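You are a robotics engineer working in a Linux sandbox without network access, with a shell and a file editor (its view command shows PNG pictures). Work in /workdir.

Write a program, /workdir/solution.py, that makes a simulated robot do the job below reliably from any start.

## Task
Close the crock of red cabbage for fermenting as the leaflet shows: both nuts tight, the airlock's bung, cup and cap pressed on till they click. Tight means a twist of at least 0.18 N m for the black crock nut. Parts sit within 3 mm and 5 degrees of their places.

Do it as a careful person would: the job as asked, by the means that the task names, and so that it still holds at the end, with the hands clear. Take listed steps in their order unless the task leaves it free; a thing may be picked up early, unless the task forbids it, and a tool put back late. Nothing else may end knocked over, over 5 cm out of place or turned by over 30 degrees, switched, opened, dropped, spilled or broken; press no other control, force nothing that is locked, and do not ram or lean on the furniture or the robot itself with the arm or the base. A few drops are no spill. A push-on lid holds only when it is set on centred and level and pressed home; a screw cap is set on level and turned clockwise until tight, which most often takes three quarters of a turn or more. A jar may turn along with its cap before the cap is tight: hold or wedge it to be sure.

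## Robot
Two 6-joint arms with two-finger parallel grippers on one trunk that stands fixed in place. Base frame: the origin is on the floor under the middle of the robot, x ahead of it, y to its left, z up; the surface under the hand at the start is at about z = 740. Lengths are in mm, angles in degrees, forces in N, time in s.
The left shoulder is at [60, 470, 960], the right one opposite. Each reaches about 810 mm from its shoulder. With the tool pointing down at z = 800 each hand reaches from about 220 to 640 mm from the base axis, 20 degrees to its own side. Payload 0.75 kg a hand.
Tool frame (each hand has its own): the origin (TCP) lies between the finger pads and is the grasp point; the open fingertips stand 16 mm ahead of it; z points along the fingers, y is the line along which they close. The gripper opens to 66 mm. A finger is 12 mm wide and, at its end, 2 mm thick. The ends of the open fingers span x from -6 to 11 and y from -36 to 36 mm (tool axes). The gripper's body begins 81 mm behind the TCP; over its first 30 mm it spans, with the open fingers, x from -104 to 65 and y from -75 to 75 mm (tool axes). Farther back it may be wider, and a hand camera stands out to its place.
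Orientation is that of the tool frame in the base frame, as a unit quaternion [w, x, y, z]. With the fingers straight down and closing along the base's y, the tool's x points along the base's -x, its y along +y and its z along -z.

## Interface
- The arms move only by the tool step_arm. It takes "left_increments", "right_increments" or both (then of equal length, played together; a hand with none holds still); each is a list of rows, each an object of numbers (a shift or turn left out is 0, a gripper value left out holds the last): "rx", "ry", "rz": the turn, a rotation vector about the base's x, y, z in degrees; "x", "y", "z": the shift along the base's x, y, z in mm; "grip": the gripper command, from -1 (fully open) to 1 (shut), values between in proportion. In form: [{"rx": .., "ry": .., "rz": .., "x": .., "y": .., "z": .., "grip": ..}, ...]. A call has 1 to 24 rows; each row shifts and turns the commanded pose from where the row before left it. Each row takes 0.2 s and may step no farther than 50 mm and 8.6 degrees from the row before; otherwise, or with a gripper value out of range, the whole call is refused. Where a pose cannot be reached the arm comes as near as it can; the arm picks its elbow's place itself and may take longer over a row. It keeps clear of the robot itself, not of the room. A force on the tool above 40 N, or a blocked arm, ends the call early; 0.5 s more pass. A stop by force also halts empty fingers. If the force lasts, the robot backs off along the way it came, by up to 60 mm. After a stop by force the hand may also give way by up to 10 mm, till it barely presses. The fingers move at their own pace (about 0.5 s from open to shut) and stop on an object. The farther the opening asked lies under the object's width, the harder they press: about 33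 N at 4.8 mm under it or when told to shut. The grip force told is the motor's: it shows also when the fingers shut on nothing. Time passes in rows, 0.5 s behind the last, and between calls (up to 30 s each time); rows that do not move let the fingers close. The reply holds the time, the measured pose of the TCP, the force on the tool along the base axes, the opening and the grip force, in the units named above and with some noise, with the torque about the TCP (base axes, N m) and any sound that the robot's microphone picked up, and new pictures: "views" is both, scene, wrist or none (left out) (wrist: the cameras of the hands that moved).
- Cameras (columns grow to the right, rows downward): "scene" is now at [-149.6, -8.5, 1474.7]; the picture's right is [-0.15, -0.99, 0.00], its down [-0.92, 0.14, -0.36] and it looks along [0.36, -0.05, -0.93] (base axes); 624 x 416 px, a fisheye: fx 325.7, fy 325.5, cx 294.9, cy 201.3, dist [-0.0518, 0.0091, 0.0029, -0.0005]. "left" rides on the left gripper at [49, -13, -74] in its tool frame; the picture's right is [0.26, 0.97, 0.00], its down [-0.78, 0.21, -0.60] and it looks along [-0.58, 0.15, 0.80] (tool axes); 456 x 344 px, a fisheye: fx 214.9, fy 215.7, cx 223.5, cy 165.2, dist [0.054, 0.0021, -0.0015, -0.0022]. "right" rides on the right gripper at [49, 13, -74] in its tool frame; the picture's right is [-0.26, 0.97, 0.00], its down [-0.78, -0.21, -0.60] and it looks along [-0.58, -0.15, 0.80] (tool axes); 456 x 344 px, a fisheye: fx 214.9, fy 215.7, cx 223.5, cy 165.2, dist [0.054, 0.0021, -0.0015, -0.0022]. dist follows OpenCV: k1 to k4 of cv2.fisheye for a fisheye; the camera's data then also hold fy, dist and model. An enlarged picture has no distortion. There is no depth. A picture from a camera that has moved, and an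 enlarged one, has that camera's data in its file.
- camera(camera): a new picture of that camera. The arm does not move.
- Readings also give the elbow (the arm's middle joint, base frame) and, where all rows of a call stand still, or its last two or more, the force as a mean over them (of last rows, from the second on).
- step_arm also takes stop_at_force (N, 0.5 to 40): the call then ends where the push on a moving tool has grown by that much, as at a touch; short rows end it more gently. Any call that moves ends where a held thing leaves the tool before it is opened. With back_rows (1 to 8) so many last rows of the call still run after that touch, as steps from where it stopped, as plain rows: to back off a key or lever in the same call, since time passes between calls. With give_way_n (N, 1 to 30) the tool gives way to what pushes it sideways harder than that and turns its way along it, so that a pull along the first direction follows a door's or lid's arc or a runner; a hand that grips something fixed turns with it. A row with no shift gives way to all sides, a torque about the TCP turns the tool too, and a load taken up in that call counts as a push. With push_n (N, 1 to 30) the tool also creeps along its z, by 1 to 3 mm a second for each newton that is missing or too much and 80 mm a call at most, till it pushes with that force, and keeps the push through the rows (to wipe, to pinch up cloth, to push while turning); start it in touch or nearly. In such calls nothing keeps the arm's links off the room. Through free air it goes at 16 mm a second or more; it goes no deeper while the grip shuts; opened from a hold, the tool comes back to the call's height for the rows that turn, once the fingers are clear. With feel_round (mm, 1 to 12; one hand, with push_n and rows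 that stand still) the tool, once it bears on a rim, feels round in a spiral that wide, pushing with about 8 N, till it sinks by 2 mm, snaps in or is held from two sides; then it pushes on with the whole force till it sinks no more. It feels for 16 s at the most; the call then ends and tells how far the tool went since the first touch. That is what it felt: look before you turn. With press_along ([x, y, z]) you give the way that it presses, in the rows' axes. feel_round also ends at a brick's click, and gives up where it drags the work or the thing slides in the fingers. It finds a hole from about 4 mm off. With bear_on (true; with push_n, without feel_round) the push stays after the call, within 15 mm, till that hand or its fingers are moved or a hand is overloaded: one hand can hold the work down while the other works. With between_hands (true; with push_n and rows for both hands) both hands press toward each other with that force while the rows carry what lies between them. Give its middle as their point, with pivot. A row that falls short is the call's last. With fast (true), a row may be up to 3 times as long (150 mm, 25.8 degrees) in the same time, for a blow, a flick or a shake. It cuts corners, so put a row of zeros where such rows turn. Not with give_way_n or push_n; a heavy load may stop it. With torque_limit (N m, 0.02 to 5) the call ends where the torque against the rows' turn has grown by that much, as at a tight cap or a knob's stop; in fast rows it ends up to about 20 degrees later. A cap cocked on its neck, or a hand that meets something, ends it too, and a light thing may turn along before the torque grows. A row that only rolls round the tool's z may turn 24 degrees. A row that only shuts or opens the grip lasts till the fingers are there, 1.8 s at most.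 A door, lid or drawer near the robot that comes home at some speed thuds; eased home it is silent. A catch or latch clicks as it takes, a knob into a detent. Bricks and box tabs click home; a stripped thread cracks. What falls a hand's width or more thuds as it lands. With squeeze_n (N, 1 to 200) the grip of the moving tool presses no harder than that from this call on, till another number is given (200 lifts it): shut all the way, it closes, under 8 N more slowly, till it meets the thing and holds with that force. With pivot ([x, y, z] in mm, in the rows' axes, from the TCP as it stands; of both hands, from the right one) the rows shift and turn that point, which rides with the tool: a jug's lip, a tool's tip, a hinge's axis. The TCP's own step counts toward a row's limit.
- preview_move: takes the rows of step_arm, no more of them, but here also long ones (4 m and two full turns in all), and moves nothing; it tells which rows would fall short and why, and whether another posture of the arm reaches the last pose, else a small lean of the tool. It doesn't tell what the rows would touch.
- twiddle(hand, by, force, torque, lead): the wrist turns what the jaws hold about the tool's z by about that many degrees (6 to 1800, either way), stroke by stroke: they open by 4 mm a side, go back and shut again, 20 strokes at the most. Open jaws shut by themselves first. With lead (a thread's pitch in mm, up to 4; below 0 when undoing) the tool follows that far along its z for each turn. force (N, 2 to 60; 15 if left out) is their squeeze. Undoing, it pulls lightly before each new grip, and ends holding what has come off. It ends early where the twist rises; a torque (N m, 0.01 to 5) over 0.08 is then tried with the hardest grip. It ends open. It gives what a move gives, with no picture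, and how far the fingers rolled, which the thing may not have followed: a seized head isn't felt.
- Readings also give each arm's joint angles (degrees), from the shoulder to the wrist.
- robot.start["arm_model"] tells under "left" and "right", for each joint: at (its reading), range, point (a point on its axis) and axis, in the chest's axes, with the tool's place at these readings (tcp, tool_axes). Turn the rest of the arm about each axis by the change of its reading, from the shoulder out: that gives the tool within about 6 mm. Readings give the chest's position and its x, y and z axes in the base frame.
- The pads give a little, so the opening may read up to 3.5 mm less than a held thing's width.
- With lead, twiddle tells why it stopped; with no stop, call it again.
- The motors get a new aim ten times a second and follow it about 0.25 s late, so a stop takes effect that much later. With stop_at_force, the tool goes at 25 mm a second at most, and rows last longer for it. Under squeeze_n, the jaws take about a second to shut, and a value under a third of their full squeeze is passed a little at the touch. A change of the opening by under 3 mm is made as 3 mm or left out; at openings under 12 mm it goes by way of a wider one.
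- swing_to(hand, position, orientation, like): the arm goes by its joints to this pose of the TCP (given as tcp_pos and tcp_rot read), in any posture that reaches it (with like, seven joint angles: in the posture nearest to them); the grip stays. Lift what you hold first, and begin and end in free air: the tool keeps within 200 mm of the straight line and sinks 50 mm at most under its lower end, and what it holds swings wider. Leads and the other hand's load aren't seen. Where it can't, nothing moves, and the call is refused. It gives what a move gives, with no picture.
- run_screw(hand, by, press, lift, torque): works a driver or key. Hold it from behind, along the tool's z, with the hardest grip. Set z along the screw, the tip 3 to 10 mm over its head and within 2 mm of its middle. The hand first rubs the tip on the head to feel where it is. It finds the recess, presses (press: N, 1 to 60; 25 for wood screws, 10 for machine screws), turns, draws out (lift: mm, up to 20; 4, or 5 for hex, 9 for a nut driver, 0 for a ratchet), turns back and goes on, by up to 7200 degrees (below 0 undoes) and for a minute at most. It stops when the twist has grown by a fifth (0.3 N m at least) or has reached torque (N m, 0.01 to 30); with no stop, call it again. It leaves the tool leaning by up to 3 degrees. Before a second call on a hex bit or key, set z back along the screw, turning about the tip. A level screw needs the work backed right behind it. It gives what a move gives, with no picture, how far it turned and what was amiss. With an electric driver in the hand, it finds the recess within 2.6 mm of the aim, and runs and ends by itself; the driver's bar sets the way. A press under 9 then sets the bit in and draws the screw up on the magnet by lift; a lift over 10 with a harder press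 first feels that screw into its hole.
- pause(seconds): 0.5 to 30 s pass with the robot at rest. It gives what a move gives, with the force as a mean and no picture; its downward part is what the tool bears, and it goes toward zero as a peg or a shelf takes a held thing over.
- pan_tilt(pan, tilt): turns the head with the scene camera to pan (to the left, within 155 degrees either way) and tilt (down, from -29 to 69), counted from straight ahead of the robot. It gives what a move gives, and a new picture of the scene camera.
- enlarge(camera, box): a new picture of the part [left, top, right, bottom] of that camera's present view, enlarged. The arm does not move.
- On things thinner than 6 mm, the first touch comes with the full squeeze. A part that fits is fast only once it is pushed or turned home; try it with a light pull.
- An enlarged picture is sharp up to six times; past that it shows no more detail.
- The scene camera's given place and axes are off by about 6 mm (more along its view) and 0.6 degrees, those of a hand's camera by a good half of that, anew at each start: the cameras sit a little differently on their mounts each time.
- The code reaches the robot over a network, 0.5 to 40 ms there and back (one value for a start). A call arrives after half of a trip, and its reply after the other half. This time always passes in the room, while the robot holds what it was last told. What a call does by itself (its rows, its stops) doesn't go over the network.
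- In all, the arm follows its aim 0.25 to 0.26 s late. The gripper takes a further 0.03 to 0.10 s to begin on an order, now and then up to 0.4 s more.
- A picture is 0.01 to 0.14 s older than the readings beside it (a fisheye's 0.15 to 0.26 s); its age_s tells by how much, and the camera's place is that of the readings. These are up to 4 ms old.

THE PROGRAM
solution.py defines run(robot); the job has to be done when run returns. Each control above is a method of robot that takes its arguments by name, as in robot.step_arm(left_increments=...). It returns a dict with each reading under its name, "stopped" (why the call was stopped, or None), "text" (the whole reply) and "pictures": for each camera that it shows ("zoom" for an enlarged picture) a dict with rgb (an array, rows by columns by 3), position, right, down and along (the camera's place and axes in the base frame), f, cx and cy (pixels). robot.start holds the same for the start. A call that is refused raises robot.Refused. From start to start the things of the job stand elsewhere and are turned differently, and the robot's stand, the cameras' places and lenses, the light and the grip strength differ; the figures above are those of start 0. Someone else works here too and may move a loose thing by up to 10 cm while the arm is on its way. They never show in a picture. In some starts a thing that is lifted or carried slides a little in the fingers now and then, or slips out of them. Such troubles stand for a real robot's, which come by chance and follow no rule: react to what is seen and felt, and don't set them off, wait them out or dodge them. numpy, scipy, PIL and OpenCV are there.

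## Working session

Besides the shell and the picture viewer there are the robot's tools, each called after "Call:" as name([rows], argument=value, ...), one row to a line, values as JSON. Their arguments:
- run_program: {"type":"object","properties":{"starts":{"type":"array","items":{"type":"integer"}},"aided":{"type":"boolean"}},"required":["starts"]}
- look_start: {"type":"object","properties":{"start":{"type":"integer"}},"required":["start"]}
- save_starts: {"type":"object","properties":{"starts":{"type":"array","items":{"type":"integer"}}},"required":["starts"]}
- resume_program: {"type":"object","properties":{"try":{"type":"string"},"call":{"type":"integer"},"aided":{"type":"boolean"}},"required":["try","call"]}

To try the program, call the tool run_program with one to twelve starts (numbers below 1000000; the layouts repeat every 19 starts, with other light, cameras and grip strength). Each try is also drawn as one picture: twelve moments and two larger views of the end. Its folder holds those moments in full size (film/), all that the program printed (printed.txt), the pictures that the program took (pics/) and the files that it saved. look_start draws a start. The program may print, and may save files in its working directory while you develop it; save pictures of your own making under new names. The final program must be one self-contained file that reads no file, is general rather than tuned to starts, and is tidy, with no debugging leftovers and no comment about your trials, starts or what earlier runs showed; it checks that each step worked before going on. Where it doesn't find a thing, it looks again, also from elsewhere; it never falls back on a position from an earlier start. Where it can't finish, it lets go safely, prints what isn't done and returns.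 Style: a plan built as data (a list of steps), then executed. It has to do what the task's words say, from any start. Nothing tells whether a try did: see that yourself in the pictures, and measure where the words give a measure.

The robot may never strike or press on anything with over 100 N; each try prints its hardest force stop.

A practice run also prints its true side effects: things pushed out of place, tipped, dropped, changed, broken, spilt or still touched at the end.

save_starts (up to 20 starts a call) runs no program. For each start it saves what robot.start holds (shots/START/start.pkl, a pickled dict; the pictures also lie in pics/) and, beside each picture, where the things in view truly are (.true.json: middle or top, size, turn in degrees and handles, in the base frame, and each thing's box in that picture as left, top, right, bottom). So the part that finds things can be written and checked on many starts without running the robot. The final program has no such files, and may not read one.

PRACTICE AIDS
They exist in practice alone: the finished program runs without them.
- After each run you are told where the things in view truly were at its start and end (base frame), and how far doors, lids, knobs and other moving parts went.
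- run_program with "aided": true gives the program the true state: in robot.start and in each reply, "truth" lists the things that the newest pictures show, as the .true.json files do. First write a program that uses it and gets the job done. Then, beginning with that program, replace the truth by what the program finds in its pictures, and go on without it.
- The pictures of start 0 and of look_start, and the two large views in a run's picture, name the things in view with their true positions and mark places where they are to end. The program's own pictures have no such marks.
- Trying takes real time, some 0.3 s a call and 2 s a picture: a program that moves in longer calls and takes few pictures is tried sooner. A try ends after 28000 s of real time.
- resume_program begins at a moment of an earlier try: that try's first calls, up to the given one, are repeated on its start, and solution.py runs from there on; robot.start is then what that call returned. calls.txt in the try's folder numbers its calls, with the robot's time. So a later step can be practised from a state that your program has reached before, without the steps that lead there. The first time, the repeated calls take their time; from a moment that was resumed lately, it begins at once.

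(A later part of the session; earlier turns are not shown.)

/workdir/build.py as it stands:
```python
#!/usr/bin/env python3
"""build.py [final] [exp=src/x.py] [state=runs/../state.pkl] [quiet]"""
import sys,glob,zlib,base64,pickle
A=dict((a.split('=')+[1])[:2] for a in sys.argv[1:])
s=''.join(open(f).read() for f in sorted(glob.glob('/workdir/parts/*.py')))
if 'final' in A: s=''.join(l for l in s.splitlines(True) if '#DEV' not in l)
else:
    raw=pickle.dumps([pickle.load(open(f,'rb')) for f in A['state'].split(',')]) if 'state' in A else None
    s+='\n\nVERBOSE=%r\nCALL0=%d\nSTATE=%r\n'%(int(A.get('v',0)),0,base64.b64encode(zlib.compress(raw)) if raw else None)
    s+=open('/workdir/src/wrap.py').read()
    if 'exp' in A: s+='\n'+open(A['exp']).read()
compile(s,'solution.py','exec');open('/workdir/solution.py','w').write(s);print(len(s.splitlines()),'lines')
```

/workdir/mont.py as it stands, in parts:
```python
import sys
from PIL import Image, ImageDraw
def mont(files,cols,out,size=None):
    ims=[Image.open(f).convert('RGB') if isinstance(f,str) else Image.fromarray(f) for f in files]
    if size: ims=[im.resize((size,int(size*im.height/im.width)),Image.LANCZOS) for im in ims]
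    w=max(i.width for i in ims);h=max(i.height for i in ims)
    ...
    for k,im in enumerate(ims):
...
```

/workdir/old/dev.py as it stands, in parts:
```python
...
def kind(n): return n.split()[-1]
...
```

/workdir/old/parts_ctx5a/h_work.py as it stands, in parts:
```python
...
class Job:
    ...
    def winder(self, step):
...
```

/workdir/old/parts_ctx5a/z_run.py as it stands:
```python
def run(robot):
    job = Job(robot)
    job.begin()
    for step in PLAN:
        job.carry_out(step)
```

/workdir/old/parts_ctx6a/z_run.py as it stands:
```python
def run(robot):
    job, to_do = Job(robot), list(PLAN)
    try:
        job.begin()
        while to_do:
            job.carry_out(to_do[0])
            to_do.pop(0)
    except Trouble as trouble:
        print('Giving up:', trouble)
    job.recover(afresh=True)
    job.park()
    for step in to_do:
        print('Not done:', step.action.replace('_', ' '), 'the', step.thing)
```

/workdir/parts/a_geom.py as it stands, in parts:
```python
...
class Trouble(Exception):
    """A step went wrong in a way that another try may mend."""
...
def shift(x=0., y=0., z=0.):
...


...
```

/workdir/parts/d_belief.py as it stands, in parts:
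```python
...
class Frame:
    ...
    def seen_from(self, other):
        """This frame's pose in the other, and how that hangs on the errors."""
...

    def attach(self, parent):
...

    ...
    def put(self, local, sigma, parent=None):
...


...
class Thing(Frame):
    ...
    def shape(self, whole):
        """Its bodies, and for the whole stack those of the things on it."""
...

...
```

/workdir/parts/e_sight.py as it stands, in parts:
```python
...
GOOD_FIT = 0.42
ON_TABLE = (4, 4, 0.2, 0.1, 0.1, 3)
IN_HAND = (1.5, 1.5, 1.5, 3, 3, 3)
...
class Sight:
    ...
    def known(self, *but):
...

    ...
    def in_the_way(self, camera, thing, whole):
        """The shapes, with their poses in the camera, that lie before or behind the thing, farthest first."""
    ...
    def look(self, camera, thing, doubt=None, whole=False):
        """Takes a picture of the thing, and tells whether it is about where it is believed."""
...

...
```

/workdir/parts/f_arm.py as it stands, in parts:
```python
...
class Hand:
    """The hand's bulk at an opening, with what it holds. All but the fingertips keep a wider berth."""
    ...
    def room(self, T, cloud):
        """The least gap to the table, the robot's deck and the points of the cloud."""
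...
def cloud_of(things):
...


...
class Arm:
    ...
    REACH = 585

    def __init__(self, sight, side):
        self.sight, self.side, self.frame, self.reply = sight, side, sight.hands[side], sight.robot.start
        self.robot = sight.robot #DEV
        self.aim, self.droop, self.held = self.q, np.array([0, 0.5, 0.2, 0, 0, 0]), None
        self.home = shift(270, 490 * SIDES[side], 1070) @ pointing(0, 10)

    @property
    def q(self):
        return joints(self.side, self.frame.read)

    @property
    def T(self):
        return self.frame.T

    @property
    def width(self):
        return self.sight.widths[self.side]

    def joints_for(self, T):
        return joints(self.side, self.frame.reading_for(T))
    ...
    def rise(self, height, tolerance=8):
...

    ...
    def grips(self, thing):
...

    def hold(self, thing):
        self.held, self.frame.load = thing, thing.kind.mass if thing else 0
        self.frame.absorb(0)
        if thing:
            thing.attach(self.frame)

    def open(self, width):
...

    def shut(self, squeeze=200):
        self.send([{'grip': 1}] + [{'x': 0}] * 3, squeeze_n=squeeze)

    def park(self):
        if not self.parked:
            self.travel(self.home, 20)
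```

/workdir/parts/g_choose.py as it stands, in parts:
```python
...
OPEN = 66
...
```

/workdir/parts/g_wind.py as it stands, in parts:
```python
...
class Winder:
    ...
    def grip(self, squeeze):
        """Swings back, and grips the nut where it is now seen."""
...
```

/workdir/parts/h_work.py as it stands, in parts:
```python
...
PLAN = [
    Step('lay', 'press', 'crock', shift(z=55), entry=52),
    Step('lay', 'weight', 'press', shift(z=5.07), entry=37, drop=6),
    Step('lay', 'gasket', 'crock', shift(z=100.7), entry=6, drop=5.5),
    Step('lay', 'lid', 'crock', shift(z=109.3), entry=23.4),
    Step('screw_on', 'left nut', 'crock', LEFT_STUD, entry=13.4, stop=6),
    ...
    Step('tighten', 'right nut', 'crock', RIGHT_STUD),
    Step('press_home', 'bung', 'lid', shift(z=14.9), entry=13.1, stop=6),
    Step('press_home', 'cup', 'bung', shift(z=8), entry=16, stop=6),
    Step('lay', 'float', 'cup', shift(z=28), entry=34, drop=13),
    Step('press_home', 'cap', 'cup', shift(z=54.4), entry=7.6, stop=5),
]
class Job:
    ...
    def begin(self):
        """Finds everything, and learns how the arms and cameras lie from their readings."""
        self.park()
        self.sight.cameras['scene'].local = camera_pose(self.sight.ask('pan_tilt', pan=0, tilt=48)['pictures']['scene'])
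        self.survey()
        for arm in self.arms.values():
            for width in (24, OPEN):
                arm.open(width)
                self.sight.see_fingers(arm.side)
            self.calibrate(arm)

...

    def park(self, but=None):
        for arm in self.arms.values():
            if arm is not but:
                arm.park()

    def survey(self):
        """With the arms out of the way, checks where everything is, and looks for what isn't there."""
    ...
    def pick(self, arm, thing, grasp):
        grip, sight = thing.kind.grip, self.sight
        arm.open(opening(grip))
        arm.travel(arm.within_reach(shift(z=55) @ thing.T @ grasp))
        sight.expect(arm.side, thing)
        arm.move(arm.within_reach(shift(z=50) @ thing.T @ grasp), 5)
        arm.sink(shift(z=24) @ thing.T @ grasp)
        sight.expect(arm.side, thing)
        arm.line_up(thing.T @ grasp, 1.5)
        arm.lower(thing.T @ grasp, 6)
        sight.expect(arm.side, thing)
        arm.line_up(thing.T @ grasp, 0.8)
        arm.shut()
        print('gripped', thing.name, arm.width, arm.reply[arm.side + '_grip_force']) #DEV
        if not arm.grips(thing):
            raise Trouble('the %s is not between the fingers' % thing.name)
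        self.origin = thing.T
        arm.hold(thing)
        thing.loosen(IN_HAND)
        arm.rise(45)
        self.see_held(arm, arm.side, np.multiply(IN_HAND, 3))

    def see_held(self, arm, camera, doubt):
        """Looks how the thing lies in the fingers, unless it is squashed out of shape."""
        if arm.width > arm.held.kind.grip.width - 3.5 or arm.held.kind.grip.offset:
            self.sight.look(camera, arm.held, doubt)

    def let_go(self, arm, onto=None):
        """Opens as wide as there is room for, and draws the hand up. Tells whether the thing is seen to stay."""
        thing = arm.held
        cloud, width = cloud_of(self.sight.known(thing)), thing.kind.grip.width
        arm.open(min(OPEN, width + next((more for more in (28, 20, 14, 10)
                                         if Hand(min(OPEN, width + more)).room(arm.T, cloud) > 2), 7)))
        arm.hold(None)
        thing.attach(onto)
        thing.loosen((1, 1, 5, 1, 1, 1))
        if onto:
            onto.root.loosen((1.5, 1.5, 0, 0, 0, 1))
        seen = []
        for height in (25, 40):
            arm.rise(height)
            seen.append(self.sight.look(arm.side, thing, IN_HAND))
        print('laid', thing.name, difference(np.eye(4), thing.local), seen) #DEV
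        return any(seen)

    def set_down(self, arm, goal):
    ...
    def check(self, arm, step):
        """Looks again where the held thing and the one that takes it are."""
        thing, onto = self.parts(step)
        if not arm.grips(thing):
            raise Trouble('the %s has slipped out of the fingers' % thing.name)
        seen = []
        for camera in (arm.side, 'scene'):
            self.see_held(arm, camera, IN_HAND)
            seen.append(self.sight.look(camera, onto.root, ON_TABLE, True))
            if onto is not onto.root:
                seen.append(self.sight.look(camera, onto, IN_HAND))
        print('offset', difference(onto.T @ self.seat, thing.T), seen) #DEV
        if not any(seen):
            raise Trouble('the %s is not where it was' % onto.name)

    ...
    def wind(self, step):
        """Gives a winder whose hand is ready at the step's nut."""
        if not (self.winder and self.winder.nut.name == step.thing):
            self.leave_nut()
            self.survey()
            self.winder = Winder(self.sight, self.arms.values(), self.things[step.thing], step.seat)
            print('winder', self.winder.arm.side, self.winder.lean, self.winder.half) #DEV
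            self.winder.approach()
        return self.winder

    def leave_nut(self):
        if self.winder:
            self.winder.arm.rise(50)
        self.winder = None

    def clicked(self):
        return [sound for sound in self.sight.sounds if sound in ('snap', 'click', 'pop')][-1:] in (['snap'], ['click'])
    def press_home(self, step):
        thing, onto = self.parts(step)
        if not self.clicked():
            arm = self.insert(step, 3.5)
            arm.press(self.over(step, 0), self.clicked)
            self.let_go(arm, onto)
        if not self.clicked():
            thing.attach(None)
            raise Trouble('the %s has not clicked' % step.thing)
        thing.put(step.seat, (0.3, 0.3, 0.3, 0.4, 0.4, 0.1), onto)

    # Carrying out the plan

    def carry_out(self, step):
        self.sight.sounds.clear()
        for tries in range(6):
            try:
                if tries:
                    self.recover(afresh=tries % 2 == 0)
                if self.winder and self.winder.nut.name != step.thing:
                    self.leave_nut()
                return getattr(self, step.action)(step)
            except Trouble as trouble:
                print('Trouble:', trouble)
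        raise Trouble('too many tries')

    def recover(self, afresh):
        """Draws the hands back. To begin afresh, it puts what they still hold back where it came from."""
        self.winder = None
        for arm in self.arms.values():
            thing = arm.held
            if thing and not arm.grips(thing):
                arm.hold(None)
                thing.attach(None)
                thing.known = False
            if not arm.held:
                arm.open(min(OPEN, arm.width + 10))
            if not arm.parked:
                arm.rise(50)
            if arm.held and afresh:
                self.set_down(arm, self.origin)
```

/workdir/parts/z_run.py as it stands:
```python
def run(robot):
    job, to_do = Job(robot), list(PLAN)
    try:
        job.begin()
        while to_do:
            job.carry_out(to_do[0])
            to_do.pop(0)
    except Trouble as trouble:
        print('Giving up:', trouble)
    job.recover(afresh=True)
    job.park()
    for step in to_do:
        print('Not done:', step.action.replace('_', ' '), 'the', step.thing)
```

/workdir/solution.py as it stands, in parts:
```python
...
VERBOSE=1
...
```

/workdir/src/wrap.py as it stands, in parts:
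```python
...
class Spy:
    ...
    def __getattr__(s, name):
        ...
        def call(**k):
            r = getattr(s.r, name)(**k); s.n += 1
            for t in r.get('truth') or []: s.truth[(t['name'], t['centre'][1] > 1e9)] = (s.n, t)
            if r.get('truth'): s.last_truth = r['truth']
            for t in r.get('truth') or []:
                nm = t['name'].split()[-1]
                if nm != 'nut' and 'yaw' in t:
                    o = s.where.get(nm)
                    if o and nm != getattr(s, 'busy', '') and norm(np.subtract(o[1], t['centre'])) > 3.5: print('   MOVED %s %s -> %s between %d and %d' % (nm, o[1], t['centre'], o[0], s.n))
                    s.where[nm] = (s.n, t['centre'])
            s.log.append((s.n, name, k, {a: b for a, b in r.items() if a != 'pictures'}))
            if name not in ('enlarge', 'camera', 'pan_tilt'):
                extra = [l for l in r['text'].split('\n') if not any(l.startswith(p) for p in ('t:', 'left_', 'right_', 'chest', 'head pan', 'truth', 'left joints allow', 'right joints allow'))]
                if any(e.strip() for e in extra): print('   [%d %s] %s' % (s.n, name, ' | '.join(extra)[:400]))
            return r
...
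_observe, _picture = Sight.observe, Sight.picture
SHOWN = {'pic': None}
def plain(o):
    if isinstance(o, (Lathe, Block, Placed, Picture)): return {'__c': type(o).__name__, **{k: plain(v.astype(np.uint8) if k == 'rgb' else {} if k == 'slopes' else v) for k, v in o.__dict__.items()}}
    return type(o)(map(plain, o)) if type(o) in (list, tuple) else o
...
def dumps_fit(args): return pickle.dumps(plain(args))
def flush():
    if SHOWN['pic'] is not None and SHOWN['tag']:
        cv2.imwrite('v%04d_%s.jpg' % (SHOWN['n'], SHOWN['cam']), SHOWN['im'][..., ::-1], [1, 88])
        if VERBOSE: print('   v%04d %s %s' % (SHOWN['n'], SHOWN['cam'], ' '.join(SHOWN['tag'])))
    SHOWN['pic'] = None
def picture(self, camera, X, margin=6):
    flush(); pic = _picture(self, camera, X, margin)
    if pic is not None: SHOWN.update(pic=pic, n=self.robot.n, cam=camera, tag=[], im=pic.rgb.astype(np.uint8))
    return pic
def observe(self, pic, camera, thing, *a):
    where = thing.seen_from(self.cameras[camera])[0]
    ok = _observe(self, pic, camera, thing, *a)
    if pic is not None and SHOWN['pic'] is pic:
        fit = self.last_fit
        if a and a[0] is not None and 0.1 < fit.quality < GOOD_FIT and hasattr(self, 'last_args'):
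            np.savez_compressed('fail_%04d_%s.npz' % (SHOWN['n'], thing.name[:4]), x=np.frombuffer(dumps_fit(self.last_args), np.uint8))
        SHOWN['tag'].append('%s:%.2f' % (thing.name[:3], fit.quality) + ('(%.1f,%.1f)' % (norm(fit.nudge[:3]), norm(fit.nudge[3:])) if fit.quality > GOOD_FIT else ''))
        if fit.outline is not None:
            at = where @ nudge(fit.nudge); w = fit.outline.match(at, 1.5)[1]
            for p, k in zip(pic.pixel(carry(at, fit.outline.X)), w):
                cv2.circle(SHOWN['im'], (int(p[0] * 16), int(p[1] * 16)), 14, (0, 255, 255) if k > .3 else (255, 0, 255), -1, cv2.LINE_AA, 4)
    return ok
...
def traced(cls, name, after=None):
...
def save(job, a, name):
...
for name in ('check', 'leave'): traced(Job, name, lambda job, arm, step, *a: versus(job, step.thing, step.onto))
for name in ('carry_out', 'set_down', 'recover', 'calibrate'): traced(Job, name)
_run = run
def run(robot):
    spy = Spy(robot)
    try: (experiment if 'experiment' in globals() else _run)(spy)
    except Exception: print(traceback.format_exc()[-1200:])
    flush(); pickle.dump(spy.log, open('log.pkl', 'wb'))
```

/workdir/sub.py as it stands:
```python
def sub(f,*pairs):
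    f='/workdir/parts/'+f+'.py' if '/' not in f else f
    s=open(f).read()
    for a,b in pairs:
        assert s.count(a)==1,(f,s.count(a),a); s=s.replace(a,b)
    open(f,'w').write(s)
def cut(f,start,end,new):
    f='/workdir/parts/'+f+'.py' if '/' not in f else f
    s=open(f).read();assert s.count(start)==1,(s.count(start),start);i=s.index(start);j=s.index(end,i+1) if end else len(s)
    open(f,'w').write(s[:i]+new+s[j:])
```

Call:
resume_program(try="029_start3", call=1086, aided=true)

```text
start 3: the program ran to its end; ended at 1675 s after 387 calls; force stops 0; side effects: none; picture: runs/034_start3/film.png
truly, at the start (base frame, mm): red cabbage crock middle [475.0, 70.0, 806.0], turned -90.0 degrees; cabbage press middle [298.0, 314.0, 761.0], turned -91.0 degrees; crock weight middle [321.0, 197.0, 752.0], turned -70.0 degrees; crock gasket middle [502.0, 302.0, 744.0], turned 51.0 degrees; crock lid middle [513.0, -156.0, 754.0], turned 2.0 degrees; airlock float middle [362.0, -68.0, 759.0], turned 119.0 degrees; black crock nut middle [286.0, 86.0, 749.0], turned -68.0 degrees; black crock nut middle [357.0, 27.0, 749.0], turned -15.0 degrees; airlock bung middle [345.0, 99.0, 752.0], turned -121.0 degrees; airlock cup middle [282.0, -151.0, 760.0], turned 141.0 degrees; airlock cap middle [316.0, -211.0, 750.0], turned -20.0 degrees; airlock holder middle [297.0, -58.0, 750.0], turned -82.0 degrees; fermenting crock leaflet middle [677.0, 80.0, 943.0], turned -90.0 degrees
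truly, at the end (base frame, mm): red cabbage crock middle [471.0, 66.0, 806.0], turned -92.0 degrees; crock gasket middle [471.0, 66.0, 844.0], turned -8.0 degrees; crock lid middle [472.0, 67.0, 863.0], turned 88.0 degrees; airlock float middle [473.0, 66.0, 920.0], turned 105.0 degrees; black crock nut middle [469.0, -29.0, 868.0], turned 136.0 degrees; black crock nut middle [474.0, 161.0, 868.0], turned -70.0 degrees; airlock bung middle [472.0, 67.0, 877.0], turned -49.0 degrees; airlock cup middle [472.0, 67.0, 904.0], turned 7.0 degrees; airlock cap middle [472.0, 67.0, 936.0], turned -102.0 degrees
truly, parts that move: light switch rocker turns from -7 (shut) to 7 (open) degrees: 7 at the start, 7 to 7 on the way, 7 at the end
[6, 1, 0] t0/1 @[319.0, -208.0, 795.0] [784.0, 806.0]
>> 1413 check right cap
   v1414 right cap:0.73(0.3,0.3)
   v1415 right cro:0.49(0.9,0.6)
   v1416 right cup:0.61(1.3,0.6)
   v1417 scene cap:0.70(0.9,0.1)
   v1418 scene cro:0.49(3.3,0.4)
offset [-2.51 -0.08 47.32 -1.41  0.79 -0.39] [np.True_, np.True_, np.True_, np.True_]
   v1419 scene cup:0.62(1.0,0.1)
   vs truth: cup [5, 2, 0] t0/0 @[472.0, 67.0, 904.0] [873.0, 935.0]; cap [5, 3, 2] t2/1 @[469.0, 66.0, 983.0] [972.0, 994.0]
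>> 1420 check right cap
   v1421 right cap:0.71(0.3,0.2)
   v1422 right cro:0.51(1.2,0.3)
   v1423 right cup:0.38
   v1424 scene cap:0.73(0.6,0.1)
   v1425 scene cro:0.52(3.4,0.2)
offset [-1.18  0.65 26.32 -0.01 -0.21  0.06] [np.True_, np.False_, np.True_, np.True_]
   v1426 scene cup:0.72(0.9,0.1)
   vs truth: cup [5, 2, 0] t0/0 @[472.0, 67.0, 904.0] [873.0, 935.0]; cap [6, 3, 2] t1/1 @[470.0, 67.0, 962.0] [951.0, 973.0]
>> 1434 check right cap
   v1435 right cap:0.70(0.2,0.1)
   v1436 right cro:0.54(0.4,0.2)
   v1437 right cup:0.48(1.4,2.1)
   v1438 scene cap:0.76(1.0,0.0)
   v1439 scene cro:0.51(3.2,0.2)
offset [ 1.09  0.33 13.67 -0.48  0.63 -0.01] [np.True_, np.True_, np.True_, np.True_]
   v1440 scene cup:0.76(1.6,0.4)
   vs truth: cup [5, 2, 1] t2/0 @[472.0, 67.0, 904.0] [873.0, 935.0]; cap [5, 3, 2] t1/2 @[472.0, 66.0, 951.0] [939.0, 962.0]
>> 1456 check right cap
   v1457 right cap:0.61(0.4,0.7)
   v1458 right cro:0.60(0.2,0.1)
   v1459 right cup:0.62(2.4,1.7)
   v1460 scene cap:0.76(3.7,0.1)
   v1461 scene cro:0.53(3.2,0.2)
offset [ 1.72  1.73 -1.27  1.4  -1.25 -0.02] [np.True_, np.True_, np.True_, np.True_]
   v1462 scene cup:0.71(2.4,0.1)
   vs truth: cup [5, 2, 1] t1/0 @[472.0, 67.0, 904.0] [873.0, 935.0]; cap [6, 3, 1] t3/2 @[472.0, 67.0, 937.0] [925.0, 948.0]
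   [1463 step_arm] heard: snap
  press 1463 [ 1.18  1.53 -1.3   1.41 -1.35 -0.07] [6.5, 8.2, 8.1] 45.2
   v1467 right cap:0.73(0.3,3.5)
laid cap [   0.98   -0.56   52.09   -2.11    2.22 -169.79] [np.True_, np.True_]
   v1469 right cap:0.72(1.1,1.4)
>> 1469 survey 
   v1473 scene cro:0.66(0.4,0.1) hol:0.77(0.8,0.0)
   vs truth: crock [6, 3, 1] t0/0; gasket [7, 2, 3] t1/0; lid [4, 2, 1] t0/0; float [3, 3, 1] t1/0; nut [4, 2, 1] t0/0; nut [6, 3, -1] t1/0; bung [4, 2, 0] t0/0; cup [4, 2, 1] t1/0; cap [4, 2, 3] t1/0
   vs truth: crock [6, 3, 1] t0/0; gasket [7, 2, 3] t1/0; lid [4, 2, 1] t0/0; float [3, 3, 1] t1/0; nut [4, 2, 1] t0/0; nut [6, 3, -1] t1/0; bung [4, 2, 0] t0/0; cup [4, 2, 1] t1/0; cap [4, 2, 3] t1/0
```

```bash
cd /workdir && grep -v "^   v1" runs/034_start3/printed.txt | cut -c1-170 | sed -n 8,100p; cd runs/034_start3;  python3 ../../mont.py ../../tmp/m.jpg 3 420 v1423_right.jpg v1437_right.jpg v1457_right.jpg v1459_right.jpg v1460_scene.jpg v1469_right.jpg
```

```text
>> 1101 survey 
   vs truth: crock [5, 3, 1] t0/0; gasket [7, 3, 3] t1/0; lid [4, 2, 0] t0/0; float [6, 1, 0] t0/0; nut [4, 2, 0] t0/0; nut [6, 3, -1] t1/0; bung [4, 2, 0] t0/0; cup [6, 
>> 1107 pick left bung
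gripped bung 25.7 29.8
   vs truth: bung [4, 4, 0] t0/0 @[284.0, 145.0, 797.0] [785.0, 809.0]
>> 1129 check left bung
offset [-0.95  0.16 50.93  0.15  0.46 -0.08] [np.True_, np.True_, np.True_, np.True_]
   vs truth: lid [4, 2, 1] t0/0 @[472.0, 67.0, 863.0] [849.0, 877.0]; bung [5, 2, 0] t1/0 @[471.0, 67.0, 927.0] [915.0, 939.0]
>> 1134 check left bung
offset [ 0.62  1.13 31.97 -0.01  0.14  0.26] [np.True_, np.True_, np.True_, np.True_]
   vs truth: lid [5, 2, 1] t0/0 @[472.0, 67.0, 863.0] [849.0, 877.0]; bung [4, 2, 1] t0/0 @[473.0, 68.0, 908.0] [896.0, 920.0]
>> 1141 check left bung
offset [ 0.89  1.82 20.98  0.29 -0.56  0.23] [np.True_, np.True_, np.True_, np.True_]
   vs truth: lid [4, 2, 1] t0/0 @[472.0, 67.0, 863.0] [849.0, 877.0]; bung [5, 3, 1] t1/1 @[472.0, 68.0, 897.0] [884.0, 909.0]
>> 1159 check left bung
offset [ 0.49 -0.01  9.45 -0.43 -0.5  -0.16] [np.True_, np.True_, np.True_, np.True_]
   vs truth: lid [4, 2, 1] t0/0 @[472.0, 67.0, 863.0] [849.0, 877.0]; bung [5, 2, 0] t1/0 @[472.0, 67.0, 886.0] [874.0, 898.0]
>> 1167 check left bung
offset [ 0.46  1.21 53.95  0.17  0.1  -0.  ] [np.True_, np.True_, np.True_, np.True_]
   vs truth: lid [4, 2, 1] t0/0 @[472.0, 67.0, 863.0] [849.0, 877.0]; bung [5, 3, 0] t0/1 @[472.0, 67.0, 931.0] [918.0, 943.0]
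>> 1174 check left bung
offset [ 0.76 -0.43 36.91 -0.43 -0.4   0.07] [np.True_, np.True_, np.True_, np.True_]
   vs truth: lid [4, 2, 1] t0/0 @[472.0, 67.0, 863.0] [849.0, 877.0]; bung [5, 3, 1] t1/0 @[472.0, 66.0, 913.0] [901.0, 925.0]
>> 1185 check left bung
offset [-1.1  -0.1  20.53  0.14  0.19 -0.02] [np.True_, np.True_, np.True_, np.True_]
   vs truth: lid [4, 2, 1] t0/0 @[472.0, 67.0, 863.0] [849.0, 877.0]; bung [5, 3, 0] t0/1 @[470.0, 66.0, 897.0] [884.0, 909.0]
>> 1206 check left bung
offset [ 0.52 -0.03  6.9  -0.33 -0.1   0.11] [np.True_, np.True_, np.True_, np.True_]
   vs truth: lid [4, 2, 1] t0/0 @[472.0, 67.0, 863.0] [849.0, 877.0]; bung [5, 2, 1] t1/0 @[472.0, 67.0, 883.0] [871.0, 896.0]
  press 1213 [ 0.72 -0.01  7.24 -0.3  -0.    0.09] [-5.8, 6.5, -1.7] 32.0
  press 1214 [ 0.71  0.04  7.21 -0.19 -0.02  0.13] [-7.4, 7.6, -2.5] 32.0
  press 1215 [ 0.71  0.14  7.31 -0.19 -0.02  0.13] [-3.3, 3.7, 3.5] 32.0
  press 1216 [ 0.71  0.15  6.91 -0.19 -0.02  0.14] [-3.0, 3.4, 5.9] 32.0
  press 1217 [ 0.71  0.25  6.61 -0.19 -0.02  0.14] [2.4, -1.0, 8.6] 32.0
  press 1218 [ 0.72  0.15  5.71 -0.18 -0.02  0.15] [-1.2, 3.0, 9.9] 32.0
  press 1219 [ 0.77  0.22  5.28 -0.04  0.06  0.15] [-1.2, 4.4, 13.0] 32.0
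  press 1220 [ 0.77  0.32  5.18 -0.04  0.06  0.15] [-0.8, 3.0, 14.9] 32.0
  press 1221 [0.72 0.35 4.82 0.22 0.1  0.05] [-1.7, 4.1, 16.1] 32.0
  press 1222 [0.66 0.56 4.02 0.26 0.2  0.05] [6.6, -5.7, 16.6] 32.0
   [1223 step_arm] heard: snap
  press 1223 [0.53 0.64 0.48 0.4  0.28 0.08] [11.9, -10.0, 27.3] 32.0
laid bung [ 0.08 -0.32 15.33 -0.12 -0.   -9.94] [np.True_, np.True_]
>> 1229 carry_out cup
>> 1229 survey 
   vs truth: crock [6, 3, 1] t0/0; gasket [7, 2, 3] t1/0; lid [4, 2, 1] t0/0; float [6, 1, 0] t0/0; nut [4, 2, 1] t0/0; nut [6, 3, -1] t1/0; bung [4, 2, 0] t0/0; cup [6, 
>> 1233 pick right cup
gripped cup 36.3 32.5
   vs truth: cup [6, 0, -1] t82/85 @[281.0, -152.0, 803.0] [774.0, 831.0]
>> 1254 check right cup
offset [-2.73  0.23 48.98 -1.46  1.04  0.4 ] [np.True_, np.True_, np.True_, False]
   vs truth: bung [4, 2, 0] t0/0 @[472.0, 67.0, 877.0] [865.0, 889.0]; cup [4, 2, 1] t2/4 @[470.0, 68.0, 952.0] [919.0, 985.0]
>> 1261 check right cup
offset [-0.95  1.04 31.97 -0.01  0.13 -0.23] [np.True_, np.True_, np.True_, False]
   vs truth: bung [4, 2, 0] t0/0 @[472.0, 67.0, 877.0] [865.0, 889.0]; cup [4, 2, 1] t0/2 @[471.0, 68.0, 935.0] [903.0, 967.0]
>> 1270 check right cup
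offset [-0.96  0.76 21.58 -0.45 -0.12 -0.06] [np.True_, np.True_, np.True_, False]
   vs truth: bung [4, 2, 0] t0/0 @[472.0, 67.0, 877.0] [865.0, 889.0]; cup [4, 2, 0] t1/2 @[471.0, 68.0, 925.0] [893.0, 957.0]
>> 1293 check right cup
offset [ 0.85  0.94  0.71 -0.04 -0.7  -0.47] [np.True_, np.True_, np.True_, False]
   vs truth: bung [4, 2, 0] t0/0 @[472.0, 67.0, 877.0] [865.0, 889.0]; cup [5, 2, 0] t1/1 @[472.0, 68.0, 905.0] [874.0, 937.0]
  press 1300 [ 1.62 -1.06  1.4   0.05 -0.39 -0.5 ] [1.7, -1.0, 4.9] 36.3
  press 1301 [ 1.52 -1.06  1.5   0.35 -0.25 -0.55] [0.8, -2.3, 6.6] 36.3
  press 1302 [ 1.15 -1.26  1.41  0.37  0.22 -0.64] [4.2, 3.6, 9.3] 36.3
  press 1303 [ 1.34 -1.1   1.12  0.46  0.23 -0.58] [4.3, 8.1, 14.1] 36.3
   [1304 step_arm] heard: snap
  press 1304 [ 1.45 -1.52  0.53  0.37  0.46 -0.48] [0.1, -1.0, 17.1] 36.7
laid cup [ -1.14  -0.66   6.56   0.1   -0.06 -70.54] [np.True_, np.True_]
>> 1310 carry_out float
>> 1310 survey 
   vs truth: crock [6, 3, 1] t0/0; gasket [7, 3, 3] t1/0; lid [4, 2, 1] t0/0; float [6, 1, 0] t0/0; nut [4, 2, 1] t0/0; nut [6, 3, -1] t1/0; bung [4, 2, 0] t0/0; cup [4, 
>> 1314 pick left float
gripped float 20.7 32.2
   vs truth: float [5, 1, 2] t1/1 @[358.0, -68.0, 795.0] [776.0, 815.0]
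>> 1333 check left float
offset [-2.15  1.34 75.56 -0.12 -1.24  0.06] [np.True_, np.True_, np.True_, np.True_]
   vs truth: float [4, 3, 2] t2/1 @[470.0, 68.0, 993.0] [974.0, 1013.0]; cup [5, 2, 0] t1/0 @[472.0, 67.0, 904.0] [873.0, 935.0]
>> 1340 check left float
offset [-1.76  0.78 56.8  -0.71 -0.61 -0.18] [np.True_, np.True_, np.True_, np.True_]
   vs truth: float [4, 3, 3] t2/1 @[471.0, 67.0, 974.0] [954.0, 993.0]; cup [5, 2, 0] t1/0 @[472.0, 67.0, 904.0] [873.0, 935.0]
>> 1353 check left float
offset [-0.3   0.74 39.72 -0.44 -0.7   0.03] [np.True_, np.True_, np.True_, np.True_]
   vs truth: float [4, 3, 4] t1/2 @[472.0, 67.0, 956.0] [937.0, 976.0]; cup [5, 2, 0] t0/0 @[472.0, 67.0, 904.0] [873.0, 935.0]
>> 1372 check left float
offset [ 0.46  0.82 12.98 -0.74 -0.93 -0.22] [np.True_, np.True_, np.True_, np.True_]
   vs truth: float [4, 3, 3] t2/1 @[473.0, 67.0, 930.0] [911.0, 949.0]; cup [5, 2, 0] t0/0 @[472.0, 67.0, 904.0] [873.0, 935.0]
>> 1378 leave left float
laid float [   0.25   -0.39   40.01   -1.16   -0.25 -100.17] [np.False_, np.False_]
   vs truth: float [4, 4, -1] t1/0 @[473.0, 66.0, 920.0] [901.0, 939.0]; cup [5, 2, 0] t0/0 @[472.0, 67.0, 904.0] [873.0, 935.0]
>> 1390 carry_out cap
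>> 1390 survey 
   vs truth: crock [6, 3, 1] t0/0; gasket [7, 2, 3] t1/0; lid [4, 2, 1] t0/0; float [4, 3, 0] t0/0; nut [4, 2, 1] t0/0; nut [6, 3, -1] t1/0; bung [4, 2, 0] t0/0; cup [4, 
>> 1391 pick right cap
gripped cap 45.2 32.0
```

View /workdir/tmp/m.jpg

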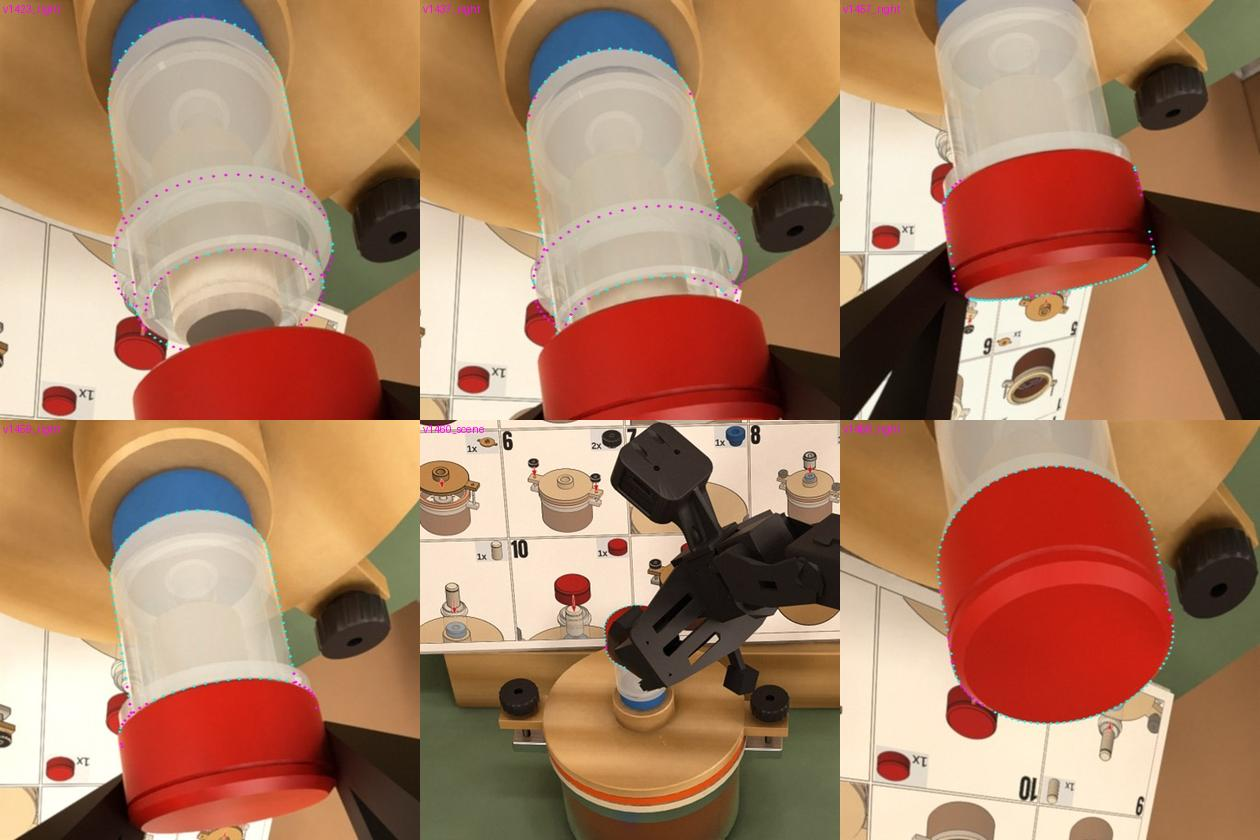

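```bash
cd /workdir && cat > tmp/e.py <<'E'
from sub import *
sub('f_arm',("""    def shut(self""","""    def release(self):
        \"\"\"Opens as wide as there is room for.\"\"\"
        cloud = cloud_of([thing for thing in self.sight.known() if thing.kind.grip is None or thing.radius > 50 and not
                          thing is self.held or norm(thing.centre - self.T[:3, 3]) > 25 and thing is not self.held])
        widths = np.minimum(self.width + np.array([30, 22, 16, 12]), OPEN)
        self.open(next((width for width in widths if Hand(width).room(self.T, cloud) > 2), self.width + 9))

    def shut(self"""))
cut('f_arm','    def release(','    def shut(','''    def release(self):
        """Opens as wide as there is room for."""
        cloud, widths = cloud_of(self.sight.known(self.held)), np.minimum(self.width + np.array([30, 22, 16, 12]), OPEN)
        self.open(next((width for width in widths if Hand(width).room(self.T, cloud) > 2), self.width + 9))
        self.hold(None)

''')
sub('h_work',("entry=13.1, stop=6","entry=13.1, stop=8"),("shift(z=54.4), entry=7.6, stop=5","shift(z=52.5), entry=9.5, stop=3"),
("""        cloud, width = cloud_of(self.sight.known(thing)), thing.kind.grip.width
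        arm.open(min(OPEN, width + next((more for more in (28, 20, 14, 10)
                                         if Hand(min(OPEN, width + more)).room(arm.T, cloud) > 2), 7)))
        arm.hold(None)
""","        arm.release()\n"),
('"""Opens as wide as there is room for, and draws the hand up. Tells whether the thing is seen to stay."""','"""Opens the hand and draws it up. Tells whether the thing is seen to stay."""'),
("""        self.origin = thing.T
""","""        if self.clicked():
            raise Trouble('the %s has clicked home in the grip' % thing.name)
        self.origin = thing.T
"""),
("""    def see_held(self, arm, camera, doubt):
        \"\"\"Looks how the thing lies in the fingers, unless it is squashed out of shape.\"\"\"
        if arm.width > arm.held.kind.grip.width - 3.5 or arm.held.kind.grip.offset:
            self.sight.look(camera, arm.held, doubt)

""",""),
("        self.see_held(arm, arm.side, np.multiply(IN_HAND, 3))\n","        if not arm.squashes:\n            sight.look(arm.side, thing, np.multiply(IN_HAND, 3))\n"))
sub('f_arm',("""    def hold(self""","""    @property
    def squashes(self):
        \"\"\"Whether the held thing is pressed out of the shape by which it is known.\"\"\"
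        return self.width < self.held.kind.grip.width - 3.5 and not self.held.kind.grip.offset

    def hold(self"""))
cut('h_work','        seen = []\n        for camera in (arm.side',"        print('offset'",'''        sight, seen = self.sight, []
        looks = [] if arm.squashes else [(thing, IN_HAND, False)]
        looks += [(onto.root, ON_TABLE, True)] + [(onto, IN_HAND, False)] * (onto is not onto.root)
        pic = sight.picture('scene', cloud_of([thing, onto.root]))
        for target, doubt, whole in looks:
            fits = [sight.observe(pic, 'scene', target, doubt, whole), sight.look(arm.side, target, doubt, whole)]
            seen += fits * (target is not thing)
''')
cut('h_work','    def carry_out(',None,'''    def carry_out(self, step):
        self.sight.sounds.clear()
        self.persist(lambda: getattr(self, step.action)(step))

    def persist(self, action):
        for tries in range(7):
            try:
                if tries:
                    self.recover(afresh=tries % 2 == 0)
                return action()
            except Trouble as trouble:
                print('Trouble:', trouble)
        raise Trouble('too many tries')

    def recover(self, afresh):
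        """Draws the hands back. To begin afresh, it puts what they still hold back where it came from."""
        self.winder = None
        for arm in self.arms.values():
            thing = arm.held
            if not thing or self.clicked() or not arm.grips(thing):
                arm.release()
                if thing:
                    thing.attach(None)
                    thing.known = self.clicked()
            if not arm.parked:
                arm.rise(50)
            if arm.held and afresh:
                self.set_down(arm, self.origin)

    def withdraw(self):
        self.recover(afresh=True)
        self.park()


''')
sub('h_work',("""            self.leave_nut()
            self.survey()
""","""            self.survey()
"""),("""    def leave_nut(self):
        if self.winder:
            self.winder.arm.rise(50)
        self.winder = None

""",""),
("""    def park(self, but=None):
        for arm in self.arms.values():
            if arm is not but:
                arm.park()
""","""    def park(self):
        if self.winder:
            self.winder.arm.rise(50)
        self.winder = None
        for arm in self.arms.values():
            arm.park()
"""),
("""        thing.put(step.seat, (0.3, 0.3, 0.3, 0.4, 0.4, 0.1), onto)
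""","""        thing.put(step.seat, (0.3, 0.3, 0.3, 0.4, 0.4, 0.1), onto)
"""))
open('/workdir/parts/z_run.py','w').write('''def run(robot):
    job, to_do = Job(robot), list(PLAN)
    try:
        job.persist(job.begin)
        while to_do:
            job.carry_out(to_do[0])
            to_do.pop(0)
    except Trouble as trouble:
        print('Giving up:', trouble)
    try:
        job.persist(job.withdraw)
    except Trouble:
        print('Not done: take the hands clear')
    for step in to_do:
        print('Not done:', step.action.replace('_', ' '), 'the', step.thing)
''')
sub('/workdir/src/wrap.py',("""        if a and a[0] is not None and 0.1 < fit.quality < GOOD_FIT and hasattr(self, 'last_args'):""","""        if thing.name in DUMP and fit.quality > GOOD_FIT and camera != 'scene' and not (len(a) > 1 and a[1]):
            np.savez_compressed('fit_%04d_%s.npz' % (SHOWN['n'], thing.name[:4]), x=np.frombuffer(dumps_fit((pic, thing.seen_from(self.cameras[camera])[0], self.in_the_way(camera, thing, False))), np.uint8))
        if a and a[0] is not None and 0.1 < fit.quality < GOOD_FIT and hasattr(self, 'last_args'):"""),
("SHOWN = {'pic': None}","SHOWN = {'pic': None}\nDUMP = ('cup', 'cap', 'float')"),
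("""    if pic is not None and SHOWN['pic'] is pic:
""","""    if pic is not None and hasattr(pic, 'shown'):
        SHOWN = pic.shown
"""),
("""    if SHOWN['pic'] is not None and SHOWN['tag']:
        cv2.imwrite('v%04d_%s.jpg' % (SHOWN['n'], SHOWN['cam']), SHOWN['im'][..., ::-1], [1, 88])
        if VERBOSE: print('   v%04d %s %s' % (SHOWN['n'], SHOWN['cam'], ' '.join(SHOWN['tag'])))
    SHOWN['pic'] = None
""","""    for S in OPENED:
        if S['tag']:
            cv2.imwrite('v%04d_%s.jpg' % (S['n'], S['cam']), S['im'][..., ::-1], [1, 88])
            if VERBOSE: print('   v%04d %s %s' % (S['n'], S['cam'], ' '.join(S['tag'])))
    OPENED.clear()
OPENED = []
"""),
("""    flush(); pic = _picture(self, camera, X, margin)
    if pic is not None: SHOWN.update(pic=pic, n=self.robot.n, cam=camera, tag=[], im=pic.rgb.astype(np.uint8))""",
"""    pic = _picture(self, camera, X, margin)
    if pic is not None: pic.shown = dict(n=self.robot.n, cam=camera, tag=[], im=pic.rgb.astype(np.uint8)); OPENED.append(pic.shown)"""),
("            r = getattr(s.r, name)(**k); s.n += 1","            if name != 'enlarge': flush()\n            r = getattr(s.r, name)(**k); s.n += 1"),
("for k, v in o.__dict__.items()}}","for k, v in o.__dict__.items() if k != 'shown'}}"),
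("    flush(); pickle.dump(spy.log","    print('CPU %.0f s' % time.process_time()); flush(); pickle.dump(spy.log"),
("for name in ('carry_out', 'set_down', 'recover', 'calibrate'): traced(Job, name)","for name in ('carry_out', 'set_down', 'recover', 'calibrate'): traced(Job, name)\ntraced(Job, 'withdraw', lambda job: (job.survey(), save(job, 0, 'end')))"))
E
./py tmp/e.py; python3 build.py v=1
```

```text
1809 lines
```

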